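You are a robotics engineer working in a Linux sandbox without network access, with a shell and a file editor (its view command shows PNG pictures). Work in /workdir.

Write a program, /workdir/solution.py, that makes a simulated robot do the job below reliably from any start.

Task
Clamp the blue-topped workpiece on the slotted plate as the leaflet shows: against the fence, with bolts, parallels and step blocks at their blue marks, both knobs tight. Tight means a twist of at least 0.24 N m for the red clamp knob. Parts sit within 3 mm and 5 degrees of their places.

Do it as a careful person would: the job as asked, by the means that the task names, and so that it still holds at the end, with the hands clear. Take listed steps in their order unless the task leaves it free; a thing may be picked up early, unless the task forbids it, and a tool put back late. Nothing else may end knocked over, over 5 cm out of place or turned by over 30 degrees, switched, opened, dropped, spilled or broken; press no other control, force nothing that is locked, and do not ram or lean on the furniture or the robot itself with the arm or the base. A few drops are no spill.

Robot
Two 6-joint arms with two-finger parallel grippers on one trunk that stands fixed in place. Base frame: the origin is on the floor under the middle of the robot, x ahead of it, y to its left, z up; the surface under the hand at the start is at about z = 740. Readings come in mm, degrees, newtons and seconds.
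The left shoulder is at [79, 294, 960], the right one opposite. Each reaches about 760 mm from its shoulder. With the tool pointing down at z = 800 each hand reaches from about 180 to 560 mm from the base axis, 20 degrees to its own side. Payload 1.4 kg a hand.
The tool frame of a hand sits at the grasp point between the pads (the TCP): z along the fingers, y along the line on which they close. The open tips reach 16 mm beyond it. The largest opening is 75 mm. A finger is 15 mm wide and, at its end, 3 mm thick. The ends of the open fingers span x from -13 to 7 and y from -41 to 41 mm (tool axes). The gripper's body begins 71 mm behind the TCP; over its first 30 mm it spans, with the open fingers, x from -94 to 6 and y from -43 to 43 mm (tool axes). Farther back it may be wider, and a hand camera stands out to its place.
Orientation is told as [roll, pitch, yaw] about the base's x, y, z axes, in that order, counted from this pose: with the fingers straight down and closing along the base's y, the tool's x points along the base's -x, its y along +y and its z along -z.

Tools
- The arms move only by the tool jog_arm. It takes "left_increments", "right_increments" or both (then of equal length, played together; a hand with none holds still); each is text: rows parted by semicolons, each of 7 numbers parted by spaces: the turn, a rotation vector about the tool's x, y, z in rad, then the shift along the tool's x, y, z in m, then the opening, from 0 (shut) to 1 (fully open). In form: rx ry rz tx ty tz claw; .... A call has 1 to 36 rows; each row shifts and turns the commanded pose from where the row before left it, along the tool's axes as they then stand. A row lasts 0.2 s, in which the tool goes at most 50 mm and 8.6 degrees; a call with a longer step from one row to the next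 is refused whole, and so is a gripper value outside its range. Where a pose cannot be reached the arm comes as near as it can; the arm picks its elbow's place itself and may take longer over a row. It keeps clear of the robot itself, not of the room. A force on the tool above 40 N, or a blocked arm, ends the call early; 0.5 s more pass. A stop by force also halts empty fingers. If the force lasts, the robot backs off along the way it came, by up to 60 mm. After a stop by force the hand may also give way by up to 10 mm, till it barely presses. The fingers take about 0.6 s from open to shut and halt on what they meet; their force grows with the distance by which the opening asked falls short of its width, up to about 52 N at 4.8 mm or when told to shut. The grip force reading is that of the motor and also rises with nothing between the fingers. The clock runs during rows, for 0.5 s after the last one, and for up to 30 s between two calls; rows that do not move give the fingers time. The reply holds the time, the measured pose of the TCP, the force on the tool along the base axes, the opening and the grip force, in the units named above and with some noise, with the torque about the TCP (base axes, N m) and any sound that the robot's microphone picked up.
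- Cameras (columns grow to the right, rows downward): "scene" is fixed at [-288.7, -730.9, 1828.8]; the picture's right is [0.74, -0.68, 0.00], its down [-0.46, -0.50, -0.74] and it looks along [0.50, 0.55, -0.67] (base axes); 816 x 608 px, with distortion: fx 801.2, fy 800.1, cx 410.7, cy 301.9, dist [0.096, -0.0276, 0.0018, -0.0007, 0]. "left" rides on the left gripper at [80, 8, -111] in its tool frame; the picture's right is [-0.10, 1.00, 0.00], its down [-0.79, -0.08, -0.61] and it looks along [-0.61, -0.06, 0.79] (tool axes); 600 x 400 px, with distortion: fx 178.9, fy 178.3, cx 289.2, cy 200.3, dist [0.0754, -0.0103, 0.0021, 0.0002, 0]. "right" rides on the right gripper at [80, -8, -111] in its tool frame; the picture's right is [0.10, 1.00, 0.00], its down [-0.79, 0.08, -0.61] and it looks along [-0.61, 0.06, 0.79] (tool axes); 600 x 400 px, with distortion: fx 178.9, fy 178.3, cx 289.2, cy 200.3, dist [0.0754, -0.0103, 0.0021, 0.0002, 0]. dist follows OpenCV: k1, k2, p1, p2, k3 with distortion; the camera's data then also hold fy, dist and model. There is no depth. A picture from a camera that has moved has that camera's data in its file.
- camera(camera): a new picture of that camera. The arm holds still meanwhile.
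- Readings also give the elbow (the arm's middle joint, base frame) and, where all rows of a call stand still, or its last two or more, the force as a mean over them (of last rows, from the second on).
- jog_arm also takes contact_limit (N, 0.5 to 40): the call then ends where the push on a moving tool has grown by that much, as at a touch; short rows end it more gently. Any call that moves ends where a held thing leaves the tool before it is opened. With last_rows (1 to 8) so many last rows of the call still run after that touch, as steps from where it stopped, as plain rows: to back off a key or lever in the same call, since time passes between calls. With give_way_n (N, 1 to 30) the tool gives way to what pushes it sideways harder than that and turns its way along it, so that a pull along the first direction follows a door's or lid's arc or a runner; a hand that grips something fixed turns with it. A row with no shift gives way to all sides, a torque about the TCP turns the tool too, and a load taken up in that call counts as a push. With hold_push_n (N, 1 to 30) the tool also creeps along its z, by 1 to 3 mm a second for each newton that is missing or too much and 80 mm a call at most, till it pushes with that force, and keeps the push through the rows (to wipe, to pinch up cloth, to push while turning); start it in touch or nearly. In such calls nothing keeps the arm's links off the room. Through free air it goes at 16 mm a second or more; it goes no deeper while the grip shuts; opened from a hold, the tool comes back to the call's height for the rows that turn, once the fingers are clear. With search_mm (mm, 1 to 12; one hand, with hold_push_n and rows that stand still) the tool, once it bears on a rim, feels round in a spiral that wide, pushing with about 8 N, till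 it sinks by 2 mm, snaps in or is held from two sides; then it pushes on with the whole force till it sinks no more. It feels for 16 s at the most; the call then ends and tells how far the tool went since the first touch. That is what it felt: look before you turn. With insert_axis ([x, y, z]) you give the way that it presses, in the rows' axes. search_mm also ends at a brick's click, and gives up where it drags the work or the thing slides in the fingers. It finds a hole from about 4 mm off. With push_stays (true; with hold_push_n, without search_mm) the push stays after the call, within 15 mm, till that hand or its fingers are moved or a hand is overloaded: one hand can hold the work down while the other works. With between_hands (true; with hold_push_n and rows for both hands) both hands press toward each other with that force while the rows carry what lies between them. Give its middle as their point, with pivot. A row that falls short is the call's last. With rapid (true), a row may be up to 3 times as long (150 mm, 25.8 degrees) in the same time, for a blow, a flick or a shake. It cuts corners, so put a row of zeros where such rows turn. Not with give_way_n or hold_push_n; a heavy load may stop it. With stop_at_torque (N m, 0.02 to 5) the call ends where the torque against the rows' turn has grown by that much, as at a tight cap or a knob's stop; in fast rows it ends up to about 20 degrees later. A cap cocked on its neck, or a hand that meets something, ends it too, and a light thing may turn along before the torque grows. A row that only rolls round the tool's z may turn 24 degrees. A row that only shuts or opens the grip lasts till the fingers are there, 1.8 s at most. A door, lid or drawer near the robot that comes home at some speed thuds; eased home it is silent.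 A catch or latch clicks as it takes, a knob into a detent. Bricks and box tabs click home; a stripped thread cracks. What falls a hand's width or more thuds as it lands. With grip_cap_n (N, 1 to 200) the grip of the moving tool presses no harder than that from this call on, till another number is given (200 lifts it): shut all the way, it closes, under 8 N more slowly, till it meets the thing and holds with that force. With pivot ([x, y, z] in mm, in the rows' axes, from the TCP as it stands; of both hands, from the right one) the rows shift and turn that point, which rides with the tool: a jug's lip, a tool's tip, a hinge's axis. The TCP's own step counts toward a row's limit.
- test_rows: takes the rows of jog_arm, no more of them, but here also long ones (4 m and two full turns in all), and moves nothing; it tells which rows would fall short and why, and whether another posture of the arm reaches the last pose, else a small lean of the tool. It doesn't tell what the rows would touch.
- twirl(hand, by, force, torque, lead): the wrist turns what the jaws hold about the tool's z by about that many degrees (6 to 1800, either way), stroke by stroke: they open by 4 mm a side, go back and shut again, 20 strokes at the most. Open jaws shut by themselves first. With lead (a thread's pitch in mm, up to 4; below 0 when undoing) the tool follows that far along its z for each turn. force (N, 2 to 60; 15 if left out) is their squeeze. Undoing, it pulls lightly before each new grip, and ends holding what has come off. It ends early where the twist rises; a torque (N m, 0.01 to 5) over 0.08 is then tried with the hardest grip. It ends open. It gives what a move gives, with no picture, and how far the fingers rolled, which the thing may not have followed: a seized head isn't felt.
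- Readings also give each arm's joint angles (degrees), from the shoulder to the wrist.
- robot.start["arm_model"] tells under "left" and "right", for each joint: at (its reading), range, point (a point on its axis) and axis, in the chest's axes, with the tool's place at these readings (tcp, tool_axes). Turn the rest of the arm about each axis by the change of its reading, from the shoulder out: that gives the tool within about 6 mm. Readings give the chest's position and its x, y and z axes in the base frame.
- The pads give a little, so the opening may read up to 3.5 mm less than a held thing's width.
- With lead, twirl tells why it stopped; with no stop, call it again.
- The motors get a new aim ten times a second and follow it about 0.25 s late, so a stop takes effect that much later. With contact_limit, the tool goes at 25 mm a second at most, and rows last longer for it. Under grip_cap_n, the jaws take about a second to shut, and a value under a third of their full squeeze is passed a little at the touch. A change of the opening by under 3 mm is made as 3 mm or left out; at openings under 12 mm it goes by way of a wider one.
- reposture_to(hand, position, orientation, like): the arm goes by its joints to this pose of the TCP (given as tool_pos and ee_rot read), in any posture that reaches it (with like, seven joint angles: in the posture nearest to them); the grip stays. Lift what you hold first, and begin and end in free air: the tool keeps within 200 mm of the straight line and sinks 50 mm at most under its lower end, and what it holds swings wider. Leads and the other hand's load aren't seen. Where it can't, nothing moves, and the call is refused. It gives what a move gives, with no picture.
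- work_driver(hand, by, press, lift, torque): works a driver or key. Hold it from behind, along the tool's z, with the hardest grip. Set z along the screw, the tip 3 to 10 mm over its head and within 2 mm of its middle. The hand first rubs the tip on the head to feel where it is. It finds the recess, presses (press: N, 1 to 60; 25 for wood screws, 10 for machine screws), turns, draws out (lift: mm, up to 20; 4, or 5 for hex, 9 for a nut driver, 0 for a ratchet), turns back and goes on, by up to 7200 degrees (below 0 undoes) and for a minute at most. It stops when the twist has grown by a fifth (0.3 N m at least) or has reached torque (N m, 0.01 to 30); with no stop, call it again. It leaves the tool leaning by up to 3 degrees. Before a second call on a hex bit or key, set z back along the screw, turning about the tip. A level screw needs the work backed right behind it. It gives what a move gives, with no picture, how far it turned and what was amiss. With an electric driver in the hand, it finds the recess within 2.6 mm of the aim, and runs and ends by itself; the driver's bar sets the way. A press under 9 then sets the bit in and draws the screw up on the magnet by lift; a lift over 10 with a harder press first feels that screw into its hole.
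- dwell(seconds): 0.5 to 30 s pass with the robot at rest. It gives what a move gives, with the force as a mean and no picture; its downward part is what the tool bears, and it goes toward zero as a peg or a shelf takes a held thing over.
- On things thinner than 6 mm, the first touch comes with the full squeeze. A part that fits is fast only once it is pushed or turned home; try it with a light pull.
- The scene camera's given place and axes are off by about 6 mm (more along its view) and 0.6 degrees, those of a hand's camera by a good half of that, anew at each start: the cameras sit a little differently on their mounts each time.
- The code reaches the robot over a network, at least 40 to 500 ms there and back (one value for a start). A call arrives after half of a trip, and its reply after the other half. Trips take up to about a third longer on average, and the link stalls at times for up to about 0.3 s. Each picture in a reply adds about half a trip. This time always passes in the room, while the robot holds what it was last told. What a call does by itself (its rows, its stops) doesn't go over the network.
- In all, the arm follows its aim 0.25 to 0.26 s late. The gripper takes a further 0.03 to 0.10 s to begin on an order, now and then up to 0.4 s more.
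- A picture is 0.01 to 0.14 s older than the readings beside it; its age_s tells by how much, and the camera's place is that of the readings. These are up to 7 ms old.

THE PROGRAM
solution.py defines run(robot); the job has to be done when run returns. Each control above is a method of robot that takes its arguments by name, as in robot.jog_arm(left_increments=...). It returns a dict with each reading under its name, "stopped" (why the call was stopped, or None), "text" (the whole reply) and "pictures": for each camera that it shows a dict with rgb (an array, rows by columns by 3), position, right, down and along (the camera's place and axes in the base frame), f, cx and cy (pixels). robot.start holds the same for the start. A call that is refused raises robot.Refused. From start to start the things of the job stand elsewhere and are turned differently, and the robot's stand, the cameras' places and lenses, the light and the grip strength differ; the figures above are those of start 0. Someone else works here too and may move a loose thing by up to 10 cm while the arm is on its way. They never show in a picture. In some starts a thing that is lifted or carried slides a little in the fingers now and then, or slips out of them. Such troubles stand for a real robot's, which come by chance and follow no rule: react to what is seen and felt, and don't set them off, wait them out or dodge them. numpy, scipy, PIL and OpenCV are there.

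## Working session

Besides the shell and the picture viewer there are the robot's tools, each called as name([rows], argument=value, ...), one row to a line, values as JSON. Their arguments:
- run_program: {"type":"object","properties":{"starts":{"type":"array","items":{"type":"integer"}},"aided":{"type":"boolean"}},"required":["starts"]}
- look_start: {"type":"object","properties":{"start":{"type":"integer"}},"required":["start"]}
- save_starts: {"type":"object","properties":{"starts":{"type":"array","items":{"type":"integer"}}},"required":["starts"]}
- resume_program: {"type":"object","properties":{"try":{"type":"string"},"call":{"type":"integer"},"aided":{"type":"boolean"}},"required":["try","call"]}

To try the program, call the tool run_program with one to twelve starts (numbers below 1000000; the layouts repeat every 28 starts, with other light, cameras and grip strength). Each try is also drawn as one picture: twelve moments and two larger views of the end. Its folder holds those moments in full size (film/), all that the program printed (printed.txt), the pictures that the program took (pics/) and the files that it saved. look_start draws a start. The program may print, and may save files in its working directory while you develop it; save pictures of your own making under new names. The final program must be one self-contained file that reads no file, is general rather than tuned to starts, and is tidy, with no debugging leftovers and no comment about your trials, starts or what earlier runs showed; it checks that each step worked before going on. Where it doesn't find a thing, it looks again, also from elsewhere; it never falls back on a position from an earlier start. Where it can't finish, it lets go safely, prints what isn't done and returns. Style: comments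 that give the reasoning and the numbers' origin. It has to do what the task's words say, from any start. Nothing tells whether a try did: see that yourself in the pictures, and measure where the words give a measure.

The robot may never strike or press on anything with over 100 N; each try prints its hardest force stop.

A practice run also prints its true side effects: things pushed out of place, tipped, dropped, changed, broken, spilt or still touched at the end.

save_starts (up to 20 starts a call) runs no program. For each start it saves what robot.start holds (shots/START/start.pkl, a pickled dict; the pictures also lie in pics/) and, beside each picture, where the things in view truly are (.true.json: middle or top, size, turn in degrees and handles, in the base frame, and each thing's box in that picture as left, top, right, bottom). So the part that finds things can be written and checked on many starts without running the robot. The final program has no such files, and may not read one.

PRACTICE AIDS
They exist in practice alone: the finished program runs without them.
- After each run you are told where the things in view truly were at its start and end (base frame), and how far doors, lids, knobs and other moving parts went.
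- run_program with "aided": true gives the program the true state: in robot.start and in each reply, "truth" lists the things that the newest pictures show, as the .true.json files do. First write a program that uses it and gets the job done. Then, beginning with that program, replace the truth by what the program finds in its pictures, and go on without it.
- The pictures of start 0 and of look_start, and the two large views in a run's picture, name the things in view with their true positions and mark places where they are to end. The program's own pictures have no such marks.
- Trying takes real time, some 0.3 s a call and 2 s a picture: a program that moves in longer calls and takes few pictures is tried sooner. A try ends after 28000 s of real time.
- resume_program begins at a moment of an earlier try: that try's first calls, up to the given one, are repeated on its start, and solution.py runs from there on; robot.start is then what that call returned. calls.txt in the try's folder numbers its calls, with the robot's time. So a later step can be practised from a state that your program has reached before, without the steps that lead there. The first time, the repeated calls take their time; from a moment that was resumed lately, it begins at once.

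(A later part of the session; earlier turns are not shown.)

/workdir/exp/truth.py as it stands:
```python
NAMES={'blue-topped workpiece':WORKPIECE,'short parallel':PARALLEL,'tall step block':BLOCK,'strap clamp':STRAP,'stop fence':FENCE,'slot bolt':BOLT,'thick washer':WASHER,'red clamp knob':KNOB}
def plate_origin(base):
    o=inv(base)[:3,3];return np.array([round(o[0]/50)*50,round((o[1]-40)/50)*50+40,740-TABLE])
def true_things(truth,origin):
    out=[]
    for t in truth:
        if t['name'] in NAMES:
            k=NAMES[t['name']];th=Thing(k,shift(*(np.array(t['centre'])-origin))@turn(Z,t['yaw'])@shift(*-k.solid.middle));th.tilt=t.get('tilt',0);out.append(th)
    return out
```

```bash
cd /workdir && cat src/80_planner.py src/70_rig.py
```

```text
# ---------------------------------------------------------------- planning grasps

def on_finger(points, margin):
    """Which points (tool frame) lie within the finger's outline, seen along the closing axis."""
    x, z = points[..., X], points[..., Z]
    back = np.interp(z, [-72, -12, 8, FINGER_TIP], [-88, -29.5, -11, FINGER_END])
    return (z < FINGER_TIP + margin) & (x < FINGER_FRONT + margin) & (x > back - margin)


@functools.cache
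class Grasps:
    """The ways to hold a kind of part: tool poses in the part's frame, widths and costs."""

    CELL = 1.5
    PAD = (points := grid(np.arange(-30, 7, CELL), [0], np.arange(15.25, -8, -CELL)))[on_finger(points, 0)]

    def __init__(self, kind):
        found = [self.sample(kind, pinch, angle)
                 for pinch in kind.pinches for angle in np.arange(0, 360, 7.5)]
        self.tools, self.widths, self.costs = (np.concatenate(column) for column in zip(*found))

    def sample(self, kind, pinch, angle):
        """The grasps of a pair of faces whose fingers point one way."""
        corners = np.vstack([box(x0, x1, 0, 0, z0, z1) for x0, x1, z0, z1 in pinch.faces])
        local = apply(turn(Y, -angle), corners)
        low, size = local.min(0), np.ptp(local, axis=0)
        depths = np.unique(np.minimum([6, 9, 13, 18, 26, 36, 48, size[Z] - 1.2], size[Z] + 3))
        side = np.clip(size[X] / 2 - 5, 0, 21)
        aside = low[X] + size[X] / 2 + np.linspace(-side, side, 2 * round(side / 7) + 1)
        tools = np.array([turn(Y, angle) @ shift(x, 0, low[Z] + depth - FINGER_TIP) @ flip
                          for x in aside for depth in depths for flip in turns(2)])
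        pad = apply(tools, self.PAD)
        x, z = pad[..., X, None], pad[..., Z, None]
        x0, x1, z0, z1 = pinch.faces.T
        touch = ((x > x0) & (x < x1) & (z > z0) & (z < z1)).any(-1)
        area = touch.sum(1) * self.CELL ** 2 + 1e-6
        centre = (touch[..., None] * pad).sum(1) * self.CELL ** 2 / area[:, None]
        skin = apply(inv(pinch.frame), kind.skin)
        lever = norm((centre - skin.mean(0))[:, ::2], axis=1)
        # The part must stay out of the palm, and its wider places away from the fingers.
        held = apply(inv(tools), skin)
        wider = abs(skin[:, Y]) > pinch.width / 2 + 0.3
        fits = (held[..., Z].min(1) > -52) & ~on_finger(held[:, wider], 1.5).any(1) & (area > 20)
        costs = 50 / np.minimum(area, 160) + lever / 18 + pinch.width ** 2 / 9000
        tools = pinch.frame @ tools
        if kind.faces is not None:
            sight = unit((tools @ CAMERA_MOUNT[1])[:, :3, 3] - kind.solid.middle)
            costs += 1.5 * ramp((sight @ kind.faces.T).max(1), 0.4, 0.2)
        return tools[fits], np.full(fits.sum(), pinch.width), costs[fits]


class Stop:
    """Somewhere a part is taken from or brought to, with what each grasp costs there.

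    `poses` are equally good poses of the part. From each it must also be able to make the
    `moves` (motions in the world frame). Tilting the fingers by `tilt` degrees costs one unit.
    With `closing`, they have to close along that world axis.
    """

    SPARE = 3.5  # mm between a pad and the part as the fingers come and go

    def __init__(self, rig, kind, poses, relief, moves=(), tilt=40, toll=0, closing=None):
        self.rig, self.kind, self.poses, self.relief = rig, kind, poses, relief
        self.grasps = Grasps(kind)
        self.moves = [np.eye(4), *moves]
        tools = poses[:, None] @ self.grasps.tools
        # With a level closing axis the fingers can come and go straight down and up.
        sound = (tools[..., Z, Z] < -0.36) & (abs(tools[..., Z, Y]) < 0.3)
        if closing is not None:
            sound &= abs(tools[..., closing, Y]) > 0.9
        sound[sound] = (tools[sound][:, Z] @ HAND_OUTLINE.T).min(1) > TABLE
        tools = tools[sound]
        lean = np.degrees(np.arccos(-tools[:, Z, Z].clip(-1, 1)))
        self.costs = np.full((2,) + sound.shape, np.inf)
        for costs, arm in zip(self.costs, rig.arms):
            q = arm.joints(np.array([*self.moves, shift(z=35)])[:, None] @ tools)
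            costs[sound] = (comfort(q).max(0) + 1.5 * stretch(q[0]) + arm.distrust(q[0])
                            + (lean / tilt) ** 2 + toll)
        self.checked = ~np.isfinite(self.costs).any(0)

    def check(self, grasps):
        """Add the cost of tight room to these grasps; that is too slow to do for all."""
        i, j = np.nonzero(~self.checked[:, grasps])
        j = grasps[j]
        self.checked[i, j] = True
        tools = self.poses[i] @ self.grasps.tools[j]
        opening = np.minimum(self.grasps.widths[j] + 2 * self.SPARE, MAX_OPENING)
        room = np.min([self.relief.hand_room(move @ tools, opening, 0.7) for move in self.moves], 0)
        tips = FINGER_SKIN[::12] + opening[:, None, None] * [0, 0.5, 0]
        litter = self.rig.bench.in_litter(apply(tools, np.hstack([tips, tips * [1, -1, 1]])))
        self.costs[:, i, j] += np.where(room < 0, np.inf, 2.5 / (room.clip(0) + 1) + litter / 4)

    def pose_for(self, arm, grasp):
        return self.poses[self.costs[arm, :, grasp].argmin()]


class Move:
    """The first move on the cheapest way from `origin` to `target`, by way of other stops if
    that pays. Room is checked only along the way that looks best, until that way stands."""

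    def __init__(self, origin, target, others=()):
        stops, grasps, self.kind = [target, *others, origin], origin.grasps, origin.kind
        unchecked = True
        while unchecked:
            unchecked = False
            visit = np.array([stop.costs.min(1).ravel() for stop in stops])
            # The cost from each stop to the target; four moves bring any part upright and there.
            onward = np.r_[0, np.full(len(others) + 1, np.inf)]
            for _ in range(4):
                arrive = (visit + onward[:, None])[:-1]
                leave = visit + np.tile(grasps.costs, 2) + arrive.min(0)
                onward[1:] = leave[1:].min(1)
            self.cost, here = onward[-1], len(stops) - 1
            if np.isinf(self.cost):
                return
            while here:
                best = np.argsort(leave[here])[:120]
                there, (arm, grasp) = arrive[:, best[0]].argmin(), divmod(best[0], len(grasps.costs))
                if stops[here] is origin:
                    self.arm, self.target = origin.rig.arms[arm], stops[there]
                    self.width, self.hold = grasps.widths[grasp], inv(grasps.tools[grasp])
                    self.start, self.end = origin.pose_for(arm, grasp), self.target.pose_for(arm, grasp)
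                for stop in (stops[here], stops[there]):
                    if not stop.checked[:, grasp].all():
                        unchecked = True
                        stop.check(np.unique(best[np.isfinite(leave[here, best])] % len(grasps.costs)))
                here = there

    def feasible(self):
        if np.isinf(self.cost):
            raise Mishap(f"neither arm has a way to take a {self.kind.name} as it is needed")
        return self


def table_spots(rig, kind, point, but=()):
    """Free spots of the table: three where both arms reach best, and one near a point."""
    spots, room = rig.bench.free_spots(kind, but)
    far = np.max([norm((spots - arm.shoulder)[:, :2], axis=1) for arm in rig.arms], 0)
    cramped = ramp(spots[:, X] - rig.arms[0].shoulder[X], 230, 170)  # the wrist would meet the trunk
    chosen = []
    for distance in (far, far, far, norm(spots - point, axis=1)):
        cost = distance / 60 - np.minimum(room, 70) / 15 + 2.5 * cramped
        cost += sum(10 * (norm(spots - spot, axis=1) < 70) for spot in chosen)
        chosen.append(spots[cost.argmin()])
    return chosen


def table_stops(rig, thing, relief):
    kind, stops = thing.kind, []
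    spots = table_spots(rig, kind, thing.middle, [thing])
    # An upright part is left so; any other may have to be turned over step by step.
    upright = (thing.pose @ kind.symmetry)[:, Z, Z].max() > 0.9
    for rest in kind.rests[:1 if upright else None]:
        alike = ((rest @ kind.symmetry @ inv(rest))[:, Z, Z] > 0.99).sum()
        stops += [Stop(rig, kind, shift(*spot) @ turn(Z, heading) @ rest @ kind.symmetry, relief,
                       toll=kind.middle(rest)[Z] / 40)
                  for spot in spots for heading in np.arange(0, 360 / alike, 30)]
    return stops


def plan(rig, thing, target):
    """The next move of a thing towards the target: straight there, or to a spot on the table."""
    kind, relief = thing.kind, target.relief
    origin = Stop(rig, kind, thing.pose @ kind.symmetry, relief)
    move = Move(origin, target)
    if move.cost < 6:
        return move
    others = table_stops(rig, thing, relief)
    move = Move(origin, target, others)
    # At the very edge of reach it is taken askew, and swings into line as the fingers close.
    for skew in (12, 24, 36):
        if np.isfinite(move.cost):
            break
        turned = about(thing.middle, turn(Z, [skew, -skew])) @ thing.pose
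        origin = Stop(rig, kind, (turned[:, None] @ kind.symmetry).reshape(-1, 4, 4), relief)
        move = Move(origin, target, others)
    return move.feasible()


# ---------------------------------------------------------------- looking and getting about

PARKED = np.array([-35.0, 0.0, 100.0, 75.0, 90.0, -30.0])  # out to the arm's own side
CRUISE = TABLE + 46  # above any part that someone may have put in the way


def hand_poses(headings, tilts):
    """Tool orientations with level closing axis: turned about z, then the fingers tipped forward."""
    pairs = grid(headings, tilts)
    return turn(Z, pairs[:, 0]) @ FINGERS_DOWN @ turn(Y, -pairs[:, 1]), pairs


def body_room(q):
    """By how many mm the hand stays out of the robot's guard round its beam and its shoulder,
    and its camera away from the upper arm."""
    tool = forward(q, 1)
    balls = apply(tool, GUARD_BALLS[:, :3])
    beam = norm((balls[..., ::2] - [140, 850]).clip(0), axis=-1)
    post = norm((balls - SHOULDER + [0, 0, 60]).clip([-np.inf, -np.inf, 0]), axis=-1) - 60
    upper_arm = shift(*SHOULDER) @ turn(Z, -q[..., 0]) @ shift(SHOULDER_OFFSET) @ turn(Y, q[..., 1])
    camera = (inv(upper_arm) @ tool @ CAMERA_MOUNT[1])[..., :3, 3]
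    camera[..., Z] -= camera[..., Z].clip(-60, UPPER_ARM)
    return np.minimum((np.minimum(beam, post) - GUARD_BALLS[:, 3]).min(-1), norm(camera, axis=-1) - 95)


def comfort(q, slack=0):
    """A cost that grows near the joints' limits; infinite where the arm has no room to trim,
    is nearly straight, or comes too close to the robot itself."""
    room = np.minimum(joint_room(q), np.nan_to_num(q[..., 2], nan=0) - 25)
    cost, sound = np.full(room.shape, np.inf), room > 3 - slack
    cost[sound] = np.where(body_room(q[sound]) > -slack, 8 / np.maximum(room[sound], 3), np.inf)
    return cost


def stretch(q):
    """From 0 to 1, how nearly straight the arm is; then it jerks by 3 mm instead of 1."""
    return ramp(np.nan_to_num(q[..., 2]), 55, 35)


def joint_path(waypoints):
    """Points about two degrees apart on the straight joint moves through the waypoints."""
    return np.vstack([np.linspace(a, b, int(abs(b - a).max() / 2) + 2)
                      for a, b in zip(waypoints, waypoints[1:])])


class Rig:
    """The two arms with their cameras, and the bench as far as it is known."""

    def __init__(self, robot):
        self.arms = [Arm(robot, "left"), Arm(robot, "right")]
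        self.bench = Bench()

    def other(self, arm):
        return self.arms[arm is self.arms[0]]

    def snap(self, arm, search=False):
        """Take a picture and, where it shows enough of the plate, calibrate the arm by it."""
        picture, model = arm.picture(), arm.model

        def plate_in_camera(state):
            return inv(model.tool(arm.q, arm.play, state) @ model.mount(state))

        def view():
            blockers = hand_blockers(arm.tool, arm.width + 0.4 if arm.load else arm.opening)
            return View(picture, inv(plate_in_camera(model.state)), blockers, arm.brown)

        others = self.bench.solids()[1:]
        if arm.load:
            others.append((arm.load.kind.solid, arm.tool @ arm.hold))
        first = view()
        if search:
            loose = np.diag([6, 6, 10, 3, 3, 2.0])
            fit = best_fit([first], PLATE_MARKS, plate_guesses(first), loose)
            fit = Fit([first], PLATE_MARKS, fit.pose, loose)
        else:
            fit = Fit([first], PLATE_MARKS, np.eye(4), 1.5 * model.doubt(plate_in_camera), others)
        locked = fit.count > 150 and fit.support > 0.5
        if locked:
            model.absorb(plate_in_camera, inv(first.pose) @ fit.pose, fit.information)
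        result = view()
        result.locked, result.plate = locked, fit
        return result

    def see_fingers(self, arm):
        """Find how the camera sits on its mount, from the fingers' outline."""
        model = arm.model

        def hand_in_camera(state):
            return inv(model.mount(state))

        view = View(arm.picture(), model.mount())
        basis = 1.5 * model.doubt(hand_in_camera)
        fit = Fit([view], finger_marks(arm.opening), np.eye(4), basis)
        if fit.support > 0.5:
            model.absorb(hand_in_camera, inv(view.pose) @ fit.pose, fit.information)

    def calibrate(self, arm):
        """Find the plate, then learn the arm's errors from views of it all round."""
        self.other(arm).follow([PARKED], 34)
        for x, y in ((330, 130), (300, 40), (380, 200), (260, 130)):
            arm.follow([backward(shift(x, arm.side * y, 965) @ FINGERS_DOWN, arm.side)], 34)
            arm.synchronise()
            for opening in (25, MAX_OPENING):
                arm.grip(opening)
                self.see_fingers(arm)
            if self.snap(arm, search=True).locked:
                break
        else:
            raise Mishap("the slotted plate was not found")
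        self.bench.fixtures[BEAM] = arm.model.base()
        views = []
        for heading, tilt, distance in ((0, 20, 270), (-25, 35, 250), (-60, 20, 230),
                                        (35, 15, 220), (-20, 50, 200)):
            for view in self.look(arm, (0, 0, 0), distance, heading=heading * arm.side, tilt=tilt):
                views.append(view if view.locked else self.snap(arm, search=True))
        arm.brown[:] = table_brown(views)

    def room(self, arm, relief, tools, headroom):
        """Sideways room of the hand and its load."""
        room = relief.hand_room(tools, arm.opening, headroom)
        if arm.load:
            room = np.minimum(room, relief.room(apply(tools @ arm.hold, arm.load.kind.skin), headroom))
        return room

    def rise(self, arm, q, height):
        """Waypoints from q upward; aslant where the arm cannot go straight up."""
        tool = arm.model.tool(q)
        inward = unit((arm.shoulder - tool[:3, 3]) * [1, 1, 0])
        for slant in (0, 0.4, -0.4, 0.9, -0.9):
            offsets = np.outer(np.linspace(0, height, height // 25 + 2), slant * inward + [0, 0, 1])
            path = arm.joints(np.array([shift(*offset) @ tool for offset in offsets[1:]]))
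            if np.isfinite(comfort(path, 2)).all():
                return list(path)
        return []

    def route(self, arm, goal):
        """The lowest way to the joint angles `goal` that has room, or else the roomiest."""
        relief, options = self.bench.relief(floor=CRUISE), []
        between = np.r_[(arm.q[0] + goal[0]) / 2, 10, 95, 70, 90, (arm.q[5] + goal[5]) / 2]
        for height, detour in [(h, []) for h in (0, 20, 45, 75, 110, 160)] + [(75, [between])]:
            up, down = ([q, *self.rise(arm, q, height)] if height else [q] for q in (arm.q, goal))
            path = joint_path([up[-1], *detour, down[-1]])
            room = self.room(arm, relief, arm.model.tool(path), 7)
            # Each end has been judged by itself, so only the way between them counts.
            away = np.minimum(abs(path - arm.q).max(1), abs(path - goal).max(1)) > 1.5
            faults = (room[away] < 5).sum() + 3 * np.isinf(comfort(path[away], 3)).sum()
            options.append((faults, [*up[1:], *detour, *down[::-1]]))
            if not faults:
                break
        return min(options, key=lambda option: option[0])[1]

    def travel(self, arm, goal):
        """Go to the joint angles `goal`, with the other arm out of the way."""
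        if goal is not PARKED and abs(self.other(arm).q - PARKED).max() > 10:
            self.travel(self.other(arm), PARKED)
        arm.follow(self.route(arm, goal), 34)
        arm.synchronise()

    def viewpoint(self, arm, point, distance, radius=40, heading=None, tilt=0, avoid=()):
        """Joint angles from which the camera sees `point` clear of the fingers, or None.

        The line of sight is about `tilt` from the vertical, and unlike those of the views in
        `avoid`.
        """
        poses, pairs = hand_poses(np.arange(-180, 180, 15), np.arange(-30, 61, 10))
        # Between the picture's upper edge and the fingertips there are 44 degrees of free sight.
        half = min(np.degrees(np.arctan(radius / distance)), 21)
        down = np.tan(np.radians(np.linspace(half - 5, 35 - half, 3)))
        rays = unit(np.array([(-x, y, 1) for x in down for y in (-0.45, 0, 0.45)]))
        mount = arm.model.mount()[:3, 3]
        tools = np.repeat(poses, len(rays), 0)
        pairs, rays = np.repeat(pairs, len(rays), 0), np.tile(rays, (len(poses), 1))
        sight = np.einsum("nij,nj->ni", tools[:, :3, :3], rays)
        tools[:, :3, 3] = point - distance * sight - tools[:, :3, :3] @ mount
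        q = arm.joints(tools)
        cost = comfort(q) + arm.distrust(q) + abs(np.nan_to_num(q) - arm.q).max(1) / 120 + abs(rays[:, 1])
        cost += abs(np.degrees(np.arccos(-sight[:, 2].clip(-1, 1))) - tilt) / 15
        if heading is not None:
            cost += abs((pairs[:, 0] - heading + 180) % 360 - 180) / 20
        for view in avoid:
            cost += 4 * np.exp(-(norm(sight - unit(point - view.eye), axis=1) / 0.5) ** 2)
        for solid, pose in self.bench.fixtures.items():
            eyes = apply(inv(pose), point - distance * sight)
            middle, front = apply(inv(pose), point + [[0, 0, 5], [-radius / 2, 0, 5]])
            cost[solid.hides(eyes, middle)] += np.inf if solid is BEAM else 2
            cost[solid.hides(eyes, front)] += 4 if solid is BEAM else 2
        best = np.argsort(cost)[:min(300, np.isfinite(cost).sum())]
        best = best[self.room(arm, self.bench.relief(floor=CRUISE), tools[best], 10) >= 12]
        return q[best[0]] if len(best) else None

    def look(self, arm, point, distance, **wishes):
        """A list with one view of the point; it is empty where the arm has no view of it."""
        for extra in (0, 30, 70, 130):
            q = self.viewpoint(arm, np.array(point, float), distance + extra, **wishes)
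            if q is not None:
                with contextlib.suppress(Mishap):  # an arm that is stopped tries from farther off
                    self.travel(arm, q)
                    return [self.snap(arm)]
        return []
```

```bash
cd /workdir && cat src/60_bench.py; cat exp/log.py; cat dev.py | head -80; cat t_plan.py
```

```text
# ---------------------------------------------------------------- the bench

class Relief:
    """Height map of the bench in 1 mm cells, to tell how much room a hand has.

    A hand that is above the map can also be lifted straight out.
    """

    CORNER, SIZE = np.array([-450, -600]), (850, 1250)
    MARGINS = np.array([0, 1, 2, 3, 5, 8, 12, 20])

    def __init__(self, solids, floor):
        height = np.full(self.SIZE, floor, np.float32)
        for solid, pose in solids:
            self.stamp(height, solid, pose)
        discs = [cv2.getStructuringElement(cv2.MORPH_ELLIPSE, (2 * m + 1,) * 2) if m < 6
                 else np.ones((int(1.7 * m) | 1,) * 2, np.uint8) for m in self.MARGINS]
        self.maps = np.stack([cv2.dilate(height, disc) for disc in discs], -1)

    def stamp(self, height, solid, pose):
        for piece, planes in zip(solid.pieces, solid.planes):
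            corners = apply(pose, piece)[:, :2] - self.CORNER
            low = np.floor(corners.min(0)).astype(int).clip(0, self.SIZE)
            high = np.ceil(corners.max(0) + 1).astype(int).clip(0, self.SIZE)
            x, y = np.ogrid[low[0]:high[0], low[1]:high[1]]
            top, bottom = np.inf, -np.inf
            for a, b, c, d in np.unique(planes, axis=0) @ inv(pose):
                level = a * (x + self.CORNER[0]) + b * (y + self.CORNER[1]) + d
                if c > -1e-4:
                    top = np.minimum(top, -level / max(c, 1e-4))
                else:
                    bottom = np.maximum(bottom, -level / c)
            cells = height[low[0]:high[0], low[1]:high[1]]
            np.maximum(cells, top, out=cells, where=top > bottom, casting="unsafe")

    def below(self, points):
        """The greatest height within each of the MARGINS round the points."""
        cells = np.rint(points[..., :2] - self.CORNER).astype(int).clip(0, np.subtract(self.SIZE, 1))
        return self.maps[cells[..., 0], cells[..., 1]]

    def room(self, points, headroom):
        """Sideways room (mm) of each set of points; -1 if one lacks `headroom` below it."""
        above = points[..., 2:].astype(np.float32) - np.float32(headroom) > self.below(points)
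        return np.r_[-1, self.MARGINS][above.all(-2).sum(-1)]

    def hand_room(self, tools, opening, headroom=1.0):
        """Sideways room of the whole hand at each pose. The body is modelled more coarsely
        than the fingers, so it is given 3 mm more below and 5 mm more all round."""
        room = self.room(apply(tools, BODY_SKIN), headroom + 3)
        room = np.where(room == self.MARGINS[-1], room, room - 5)
        opening = np.broadcast_to(opening, room.shape)
        for side in (1, -1):
            free = room >= 0
            finger = (FINGER_SKIN + opening[free, None, None] * [0, 0.5, 0]) * [1, side, 1]
            room[free] = np.minimum(room[free], self.room(apply(tools[free], finger), headroom))
        return room


class Bench:
    """What is known to lie where."""

    PARTS = {BOLT: 2, FENCE: 1, PARALLEL: 2, WORKPIECE: 1, BLOCK: 2, STRAP: 2, WASHER: 2, KNOB: 2}
    CELL = 2.5
    LITTER_TOP = TABLE + 24  # the other jobs' parts on this table are no higher

    def __init__(self):
        self.things = [Thing(kind) for kind, count in self.PARTS.items() for _ in range(count)]
        self.begun = False
        self.fixtures = {PLATE: np.eye(4)}
        self.zones = {LEAFLET_ZONE: np.eye(4), TALL_ZONE: np.eye(4)}  # these bar hands, not sight
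        self.table = level_grid((TABLE_FRONT, 330), (TABLE_RIGHT, TABLE_LEFT), self.CELL, TABLE)
        self.litter = np.zeros(self.table.shape[:2], bool)  # where things of no known kind lie

    def missing(self, kind=None):
        return [t for t in self.things if t.pose is None and kind in (None, t.kind)]

    def solids(self, but=()):
        return [*self.fixtures.items(),
                *[(t.kind.solid, t.pose) for t in self.things if t.pose is not None and t not in but]]

    def relief(self, but=(), floor=TABLE):
        return Relief([*self.solids(but), *self.zones.items()], floor)

    def ground(self, centre, half):
        """The part of the table within `half` of a point, raised where the board lies, and
        where the plate does once anything can have fallen on it."""
        first, last = self.cells(centre - half), self.cells(centre + half)
        points = self.table[first[0]:last[0] + 1, first[1]:last[1] + 1].copy()
        for solid, half_size, top in ((BOARD, (150, 62), TABLE + 8), (PLATE, (70, 142), 0)):
            if solid in self.fixtures and (solid is BOARD or self.begun):
                local = apply(inv(self.fixtures[solid]), points)[..., :2]
                points[(abs(local) < half_size).all(-1), 2] = top
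        return points

    def cells(self, points):
        cells = np.rint((points[..., :2] - self.table[0, 0, :2]) / self.CELL).astype(int)
        return cells.clip(0, np.subtract(self.litter.shape, 1))

    def in_litter(self, points):
        """For each set of points, how deep (mm) it may dip into things of no known kind."""
        i, j = np.moveaxis(self.cells(points), -1, 0)
        return (self.litter[i, j] * (self.LITTER_TOP - points[..., 2])).max(-1, initial=0)

    def chart(self, views):
        """Note where something unknown covers the table."""
        covered, _ = mosaic(views, self.table, not_table, self.solids())
        # A part hides some table in each view; only what is never bare has a footing there.
        litter = cv2.morphologyEx(np.uint8(covered > 0.75), cv2.MORPH_OPEN, np.ones((3, 3))) > 0
        near_known = Relief(self.solids(), TABLE).below(self.table)[..., 4] > TABLE + 1
        self.litter = litter & ~near_known

    def free_spots(self, kind, but):
        """Points of the table where a part can be put down, and the free room round each."""
        taken = self.litter | (self.relief(but).below(self.table)[..., 0] > TABLE + 1)
        taken[:6] = taken[:, -6:] = True  # the table's front and left edges
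        room = cv2.distanceTransform(np.uint8(~taken), cv2.DIST_L2, 5) * self.CELL
        spots, room = self.table[::4, ::4].reshape(-1, 3), room[::4, ::4].ravel()
        enough = room > kind.solid.radius + 4
        return spots[enough], room[enough]
import pickle, builtins, time as _time, traceback, functools
_f=open('dbg.txt','w')
np.set_printoptions(precision=2,suppress=True,linewidth=220)
def dbg(*a): builtins.print(*a,file=_f,flush=True)
SNAPS=[];_n=[0];TRUTH={};CALLS=[0];NOW=[0.]
class Spy:
    """counts calls, keeps truth"""
    def __init__(s,r): s._r=r;s.start=r.start;s.Refused=r.Refused;s._note(r.start)
    def _note(s,rep):
        NOW[0]=rep.get('time_s',NOW[0])
        if rep.get('truth'): TRUTH['last']=rep['truth']
        for t in rep.get('truth') or []: TRUTH[t['name'],tuple(t['centre'])]=t
    def __getattr__(s,n):
        if n.startswith('_'): raise AttributeError(n)
        f=getattr(s._r,n)
        def g(**kw):
            CALLS[0]+=1;rep=f(**kw);s._note(rep);return rep
        return g
_pic=Arm.picture
def _picture(self):
    _n[0]+=1;return _pic(self)
Arm.picture=_picture
_snap=Rig.snap
def _snapw(self,arm,**kw):
    v=_snap(self,arm,**kw);v.n=_n[0]
    SNAPS.append(dict(n=_n[0],call=CALLS[0],name=arm.name,pose=v.pose,tool=arm.tool,opening=arm.opening,base=arm.model.base(),q=arm.q,play=arm.play,locked=v.locked,hold=arm.hold,brown=arm.brown.copy(),load=arm.load and arm.load.kind.name,things=[(t.kind.name,t.pose) for t in self.bench.things],fixtures={n:self.bench.fixtures.get(s) for n,s in(('board',BOARD),('leaflet',LEAFLET))},truth=TRUTH.get('last')))
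    dbg('    snap',_n[0],arm.name[0],'t=%.0f'%NOW[0],'plate n=%d s=%.2f'%(v.plate.count,v.plate.support),untwist(v.plate.pose).round(1) if v.locked else 'UNLOCKED')
    return v
Rig.snap=_snapw
def dump(**kw): pickle.dump(dict(snaps=SNAPS,truth=[v for k,v in TRUTH.items() if k!='last'],**kw),open('log.pkl','wb'))
_send=Arm.send;_last=['']
_halt=Arm.halt
def _haltw(self,m):
    _last[0]=[l for l in self.reply['text'].split('\n') if not l.startswith(('left_','right_','time_s','chest')) and l.strip()];dbg('  !! HALT',m,self.q,_last[0]);return _halt(self,m)
Arm.halt=_haltw
def _sendw(self,commands,**kw):
    _from=self.command.copy()
    try: _send(self,commands,**kw)
    except Mishap as e: dbg('  !! MISHAP',e,self.q,'from',_from,'to',commands[-1],_last[0]);raise
    extra=[l for l in self.reply['text'].split('\n') if not l.startswith(('left_','right_','time_s','chest','left joints allow','right joints allow','stops so far')) and l.strip()]
    if extra or abs(self.q-commands[-1]).max()>4: dbg('  !! send',self.name,(self.q-commands[-1]),self.q,extra,self.reply[self.name+'_force'],'t=%.0f'%NOW[0])
Arm.send=_sendw
def P6(p): return 'None' if p is None else '(%.1f %.1f %.1f yaw %.1f tilt %.1f)'%(*p[:3,3],np.degrees(np.arctan2(p[1,0],p[0,0])),np.degrees(np.arccos(np.clip(p[2,2],-1,1))))
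def vs_truth(rig,thing,pose=None):
    pose=thing.pose if pose is None else pose
    if pose is None or 'last' not in TRUTH: return ''
    T=[t for t in true_things(TRUTH['last'],plate_origin(rig.arms[0].model.base())) if t.kind is thing.kind]
    if not T: return 'truth?'
    m=thing.kind.middle(pose);t=min(T,key=lambda t:norm(t.middle-m))
    return 'err %s yaw %.0f%s'%((m-t.middle).round(1),thing.kind.gap(t.pose,pose)[5],' T%d'%t.tilt if t.tilt else '')
_sightings=Scout.sightings
def _sightingsw(self,views,kind,*a,**k):
    S=_sightings(self,views,kind,*a,**k);dbg('   sightings',kind.name,[v.n for v in views][-3:],' | '.join('%.2f+%.2f %s'%(s.contrast,s.fit.support,s.middle.round()) for s in S[:4]));return S
Scout.sightings=_sightingsw
_inspect=Scout.inspect
def _inspectw(self,t,*a):
    _inspect(self,t,*a);dbg('  inspect',t.kind.name,P6(t.pose),vs_truth(self.rig,t),'cpu %.0f'%_time.process_time())
Scout.inspect=_inspectw
LOGQ=[]
def _wrap(cls,name,after,before=None):
    f=getattr(cls,name)
    def g(self,*a,**k):
        if before: before(self,*a,**k)
        r=f(self,*a,**k);after(self,r,*a,**k);return r
    setattr(cls,name,g)
_wrap(Arm,'send',lambda s,r,*a,**k:LOGQ.append((NOW[0],s.side,*s.command,*s.q,*s.reply[s.name+'_force'],*s.reply[s.name+'_wrist_torque'],s.opening,s.reply[s.name+'_gripper_force'],*s.bias,*s.lead)))
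SYNC=[]
_wrap(Arm,'synchronise',lambda s,r:SYNC.append((NOW[0],s.side,*s.command,*s._q0,*s.q)),lambda s:setattr(s,'_q0',s.q))
_c0=[0]
def _b(s,*a,**k): _c0[0]=CALLS[0]
_wrap(Arm,'settle',lambda s,r,goal,slack,point,*a,**k:dbg('     settle',CALLS[0]-_c0[0],s.miss(goal,point),a),_b)
_wrap(Arm,'grip',lambda s,r,o:dbg('     grip %.1f -> %.1f'%(o,s.opening)))
def _tb(s,t,*a,**k): s._p=t.pose
_wrap(Handler,'track',lambda s,r,t,*a:dbg('   track',t.kind.name,P6(t.pose),'moved',t.kind.gap(s._p,t.pose).round(1),vs_truth(s.rig,t)),_tb)
_S=Sighting.__init__
def _Sw(self,views,*a,**k):
    _S(self,views,*a,**k)
    if len(views)==1 and sys._getframe(1).f_code.co_name=='track': dbg('     sight c=%.2f s=%.2f n=%d'%(self.contrast,self.fit.support,self.fit.count))
import sys
Sighting.__init__=_Sw
_wrap(Handler,'fit_load',lambda s,f,arm,v,*sp:(lambda g:dbg('     load s=%.2f n=%d'%(f.support,f.count),untwist(inv(arm.tool)@f.pose@inv(arm.hold)).round(1),'d2=%.0f'%(g@f.information@g)))(untwist(inv(arm.tool@arm.hold)@f.pose)))
_wrap(Handler,'see_load',lambda s,r,arm,**k:dbg('   see_load','SLID' if r else '',P6(arm.tool@arm.hold),vs_truth(s.rig,arm.load,arm.tool@arm.hold)))
_wrap(Handler,'feel_load',lambda s,r,arm,pose,*a,**k:dbg('  feel_load',P6(arm.tool@arm.hold),vs_truth(s.rig,arm.load,arm.tool@arm.hold)))
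_wrap(Handler,'approach',lambda s,r,arm,pose,*a,**k:dbg('  approach ->%.1f'%s.height(arm,pose),P6(arm.tool@arm.hold),'F',arm.reply[arm.name+'_force']))
def _pk(s,t,m):
    tl=m.start@inv(m.hold);dbg(' pick',t.kind.name,m.arm.name,'cost %.1f w %.0f'%(m.cost,m.width),'tilt %.0f'%np.degrees(np.arccos(-tl[2,2])),'q',m.arm.joints(tl).round(),'hold',untwist(m.hold).round(),'to',P6(m.end))
_wrap(Handler,'straddle',lambda *a:None,_pk)
_wrap(Handler,'push',lambda s,r,arm,*a,**k:dbg('  push short',r.round(1),P6(arm.tool@arm.hold)))
_wrap(Scout,'review',lambda s,r,T,*a,**k:[dbg('  review',t.kind.name,P6(t.pose),vs_truth(s.rig,t)) for t in T])
_wrap(Job,'do',lambda s,r,kind,end,*a:dbg('DONE',kind.name,end,P6(s.placed[kind,end].pose),'call',CALLS[0],'t=%.0f cpu %.0f'%(NOW[0],_time.process_time())),lambda s,kind,end,*a:dbg('STEP',kind.name,end))
_wrap(Handler,'touch_down',lambda s,r,arm,pose,*a:dbg('  touch_down off %.1f'%r,P6(arm.tool@arm.hold),'aim',P6(pose)))
_wrap(Winder,'swing',lambda s,r,a,b,free=False,corrected=False:free or dbg('   wind %d'%b,'miss',s.arm.miss(s.tool(b),Handler.PAD_MIDDLE).round(1),'F',s.arm.reply[s.arm.name+'_force'],'T',s.arm.reply[s.arm.name+'_wrist_torque'],'w',s.arm.opening))
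def print(*a):
    dbg('PRINT',*a,'t=%.0f'%NOW[0])
    if sys.exc_info()[0] not in(None,Mishap): dbg(traceback.format_exc())
    if not a[0].startswith('Mishap'): builtins.print(*a)
CHECK={};RESUME=None
FIX=dict(plate=PLATE,board=BOARD,leaflet=LEAFLET,beam=BEAM,tall=TALL_ZONE,lz=LEAFLET_ZONE);FIXN={v:k for k,v in FIX.items()}
def save_state(job,name):
    b=job.bench
    CHECK[name]=dict(call=CALLS[0],n=_n[0],arms=[dict({k:v for k,v in vars(a).items() if k in('q','play','command','lead','bias','claw','brown','width')},state=a.model.state,cov=a.model.covariance) for a in job.rig.arms],
      things=[t.pose for t in b.things],placed={(k.name,e):b.things.index(t) for (k,e),t in job.placed.items()},litter=np.packbits(b.litter),fixtures={FIXN[s]:p for s,p in b.fixtures.items() if s in FIXN},zones={FIXN[s]:p for s,p in b.zones.items() if s in FIXN})
    CHECK[name]=pickle.loads(pickle.dumps(CHECK[name]));pickle.dump(CHECK,open('check.pkl','wb'))
def load_state(job,S):
    b=job.bench;K={k.name:k for k in Bench.PARTS}
    for a,s in zip(job.rig.arms,S['arms']):
        a.model.state=s.pop('state');a.model.covariance=s.pop('cov');vars(a).update(s)
    for t,p in zip(b.things,S['things']): t.pose=p
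    job.placed.update({(K[k],e):b.things[i] for (k,e),i in S['placed'].items()})
    b.litter=np.unpackbits(S['litter'])[:b.litter.size].reshape(b.litter.shape)>0
    b.fixtures={FIX[k]:p for k,p in S['fixtures'].items()};b.zones={FIX[k]:p for k,p in S['zones'].items()};b.begun=True;CALLS[0]=S['call']
_do=Job.do
def _dow(self,kind,end,*a):
    if (kind,end) in self.placed: self.placed[kind,end].goal=a[0];return
    save_state(self,'%s%d'%(kind.name,end));_do(self,kind,end,*a);save_state(self,'last')
Job.do=_dow
def run(robot):
    job=Job(Spy(robot))
    if RESUME: load_state(job,pickle.loads(RESUME));job.scout.survey=lambda:None
    try: job.run()
    except Exception: dbg(traceback.format_exc());builtins.print(traceback.format_exc()[-100:])
    finally: dump(q=np.array(LOGQ),sync=np.array(SYNC))
import glob,pickle,json,time,sys
exec(compile(''.join(open(f).read() for f in sorted(glob.glob('/workdir/src/*.py'))),'src','exec'))
from geo import load
from mont import mont
np.set_printoptions(precision=2,suppress=True,linewidth=200)
def draw(view,items,crop=None,k=4,others=(),raw=False):
    """items: [(shape,pose)]; returns BGR crop around the first item"""
    P=[]
    for shape,pose in items:
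        rows,out=shape.edges(apply(inv(pose),view.eye[None])[0]);p=apply(pose,rows[:,:3]);s=view.sees(p,others);P.append((view.project(p[s]),out[s]))
    if crop is None or np.isscalar(crop):
        u=P[0][0] if len(P[0][0]) else np.array([[300,200.]]);c=(u.min(0)+u.max(0))/2;r=crop or max(30,(u.max(0)-u.min(0)).max()/2+12)
        k=k if crop else 200/r;crop=(c[0]-r,c[1]-r,c[0]+r,c[1]+r)
    M=np.array([[k,0,-crop[0]*k],[0,k,-crop[1]*k]],float)
    im=cv2.warpAffine(view.rgb,M,(int((crop[2]-crop[0])*k),int((crop[3]-crop[1])*k)),flags=cv2.INTER_CUBIC).clip(0,255)
    im=(255*(im/255)**.75).astype('u1')[:,:,::-1].copy()
    if not raw:
      for u,out in P:
        for x,o in zip(u*k+M[:,2],out): cv2.circle(im,tuple(int(v*16) for v in x),12,(0,255,0) if o else (0,255,255),-1,cv2.LINE_AA,4)
    return im
def runviews(run):
    L=pickle.load(open(f'/workdir/runs/{run}/log.pkl','rb'))
    files=sorted((f for f in glob.glob(f'/workdir/runs/{run}/pics/*.png') if not f.split('/')[-1].startswith('000_')),key=lambda f:int(f.split('/')[-1].split('_')[0]))
    S={s['n']:s for s in L['snaps']}
    def get(n):
        s=S[n];v=View(load(files[n-1]),s['pose'],hand_blockers(s['tool'],s['opening']),s.get('brown',0));v.n=n;v.info=s;v.file=files[n-1];return v
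    return L,get
def zoom(v,p,half,out=400,up=True):
    """virtual upright pinhole view centred on world point p, covering +-half mm"""
    z=unit(p-v.eye);x=unit(np.cross(z,[0,0,1.]));y=np.cross(z,x);g=(np.arange(out)-out/2+.5)/out*2*half
    P=p+g[None,:,None]*x+g[:,None,None]*y
    im=cv2.remap(v.rgb,v.project(P).astype('f4'),None,cv2.INTER_CUBIC).clip(0,255)
    def to(Q):
        d=Q-v.eye;d=d/(d@z)[:,None]*((p-v.eye)@z);return np.c_[d@x,d@y]/(2*half)*out+out/2-.5
    return (255*(im/255)**.75).astype('u1')[:,:,::-1].copy(),to
def over(v,p,half,items,out=400,others=()):
    im,to=zoom(v,p,half,out)
    for shape,pose in items:
        rows,o=shape.edges(apply(inv(pose),v.eye[None])[0]);P=apply(pose,rows[:,:3]);s=v.sees(P,others)
        for x,k in zip(to(P[s]),o[s]): cv2.circle(im,tuple(int(a*16) for a in x),14,(0,255,0) if k else (0,255,255),-1,cv2.LINE_AA,4)
    return im
def plane(v,o,ex,ey,rx,ry,k=10,tick=5):
    """rectify onto the plane o+a*ex+b*ey (b up), with ticks"""
    a=np.arange(rx[0],rx[1],1/k)+.5/k;b=np.arange(ry[1],ry[0],-1/k)-.5/k
    P=np.array(o,float)+a[None,:,None]*np.array(ex,float)+b[:,None,None]*np.array(ey,float)
    im=cv2.remap(v.rgb,v.project(P).astype('f4'),None,cv2.INTER_CUBIC).clip(0,255)
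    im=(255*(im/255)**.6).astype('u1')[:,:,::-1].copy()
    for x in np.arange(np.ceil(rx[0]/tick)*tick,rx[1],tick):
        for y in np.arange(np.ceil(ry[0]/tick)*tick,ry[1],tick):
            c=(int((x-rx[0])*k),int((ry[1]-y)*k));cv2.drawMarker(im,c,(0,255,255) if x and y else (0,0,255),cv2.MARKER_CROSS,5,1)
        if x%(2*tick)==0: cv2.putText(im,'%g'%x,(int((x-rx[0])*k)-6,im.shape[0]-3),0,.4,(0,255,0),1)
    for y in np.arange(np.ceil(ry[0]/tick)*tick,ry[1],tick): cv2.putText(im,'%g'%y,(0,int((ry[1]-y)*k)+4),0,.4,(0,255,0),1)
    return im

KIND={k.name:k for k in Bench.PARTS}
def tile(ims,cols,name='tmp/t.png'):
    h=max(i.shape[0] for i in ims);w=max(i.shape[1] for i in ims);rows=-(-len(ims)//cols);o=np.zeros((rows*h,cols*w,3),'u1')
    for k,i in enumerate(ims): o[k//cols*h:k//cols*h+i.shape[0],k%cols*w:k%cols*w+i.shape[1]]=i
    cv2.imwrite('/workdir/'+name,o)
def label(im,t): cv2.putText(im,str(t),(4,14),0,.5,(255,255,0),1);return im
def full(v): return label((255*(v.rgb/255)**.75).astype('u1')[:,:,::-1].copy(),v.n)
from dev import *
import types
exec(open('/workdir/exp/truth.py').read())
ORG=pickle.load(open('/workdir/tmp/origins.pkl','rb'));ORG.update({1:(450,90),2:(450,40),4:(400,90),15:(450,-10),17:(450,-10),18:(450,-110),25:(500,-60)})
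def fake(s):
    d=pickle.load(open(f'shots/{s}/start.pkl','rb'));rig=Rig(types.SimpleNamespace(start=d))
    th={}
    for c in('scene','left','right'):
        for t in json.load(open(f'shots/{s}/pics/000_{c}.true.json'))['things']: th[t['name'],tuple(t['centre'])]=t
    o=np.array([*ORG[s],740-TABLE]);b=rig.bench
    for a in rig.arms: a.model.state[:3]=Calibration.ROUGH_PLATE[:3,3]-o
    b.things=[t for t in true_things(th.values(),o) if t.middle[1]<400]
    for t in b.things:
        if t.tilt>170: t.pose=shift(*t.middle)@turn(X,180)@shift(*-t.kind.solid.middle)
        elif t.tilt: t.pose=shift(*t.middle)@t.pose@inv(shift(*t.pose[:3,3]))@inv(t.pose)@shift(*t.pose[:3,3])@np.eye(4) if 0 else shift(*t.middle)@(shift(*-t.pose[:3,3])@t.pose)@turn(X,t.tilt)@shift(*-t.kind.solid.middle)
    B=[t for t in b.things if t.kind is BOLT]
    b.fixtures[BOARD]=shift(*(B[0].pose[:3,3]+B[1].pose[:3,3])/2)@(shift(*-B[0].pose[:3,3])@B[0].pose)@turn(Z,90)@shift(-110,0,-8)
    b.fixtures[LEAFLET]=shift(213,0,TABLE);b.zones={};b.fixtures[BEAM]=rig.arms[0].model.base()
    return rig
def tilt(t): return np.degrees(np.arccos(-t[2,2]))
def head(t): return np.degrees(np.arctan2(-t[0,1],t[1,1]))
if __name__=='__main__':
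    G=[(BOLT,shift(0,43,SLOT_FLOOR)@turn(Z,90)),(BOLT,shift(0,-43,SLOT_FLOOR)@turn(Z,90)),(FENCE,shift(32,0,-10)@turn(Z,90))]
    G+=[(PARALLEL,shift(-11.5,20*s,0)@turn(Z,90)) for s in(-1,1)]+[(WORKPIECE,shift(0,0,16)@turn(Z,90))]
    for k,y,z in((BLOCK,78.3,0),(STRAP,54.3,36),(WASHER,43,46),(KNOB,43,64)): G+=[(k,shift(0,y*s,z)@turn(Z,90*s)) for s in(-1,1)]
    for s in map(int,sys.argv[1:]):
        rig=fake(s);out=[];t0=time.time()
        for k,g in G:
            T=[t for t in rig.bench.things if t.kind is k and t.goal is None]
            if not T: continue
            t=T[0];t.goal=g;txt=k.name[:4]
            for n in range(4):
                moves=[shift(y=d) for d in np.linspace(-118-g[1,3],0,4)[:-1]] if k is BOLT else [g@turn(Z,-45)@inv(g),g@turn(Z,-90)@inv(g)] if k is KNOB else []
                target=Stop(rig,k,g@k.symmetry,rig.bench.relief([t]),moves,15 if k is KNOB else 40)
                try: m=plan(rig,t,target)
                except Mishap as e: txt+=' FAIL';break
                txt+=' %s%.1f[w%.0f %.0f>%.0f]'%(m.arm.name[0],m.cost,m.width,tilt(m.start@inv(m.hold)),tilt(m.end@inv(m.hold)))
                t.pose=m.end
                if m.target is target: break
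            t.pose=g;out.append(txt)
        print(s,'%.0fs'%(time.time()-t0),' | '.join(out),flush=True)
```

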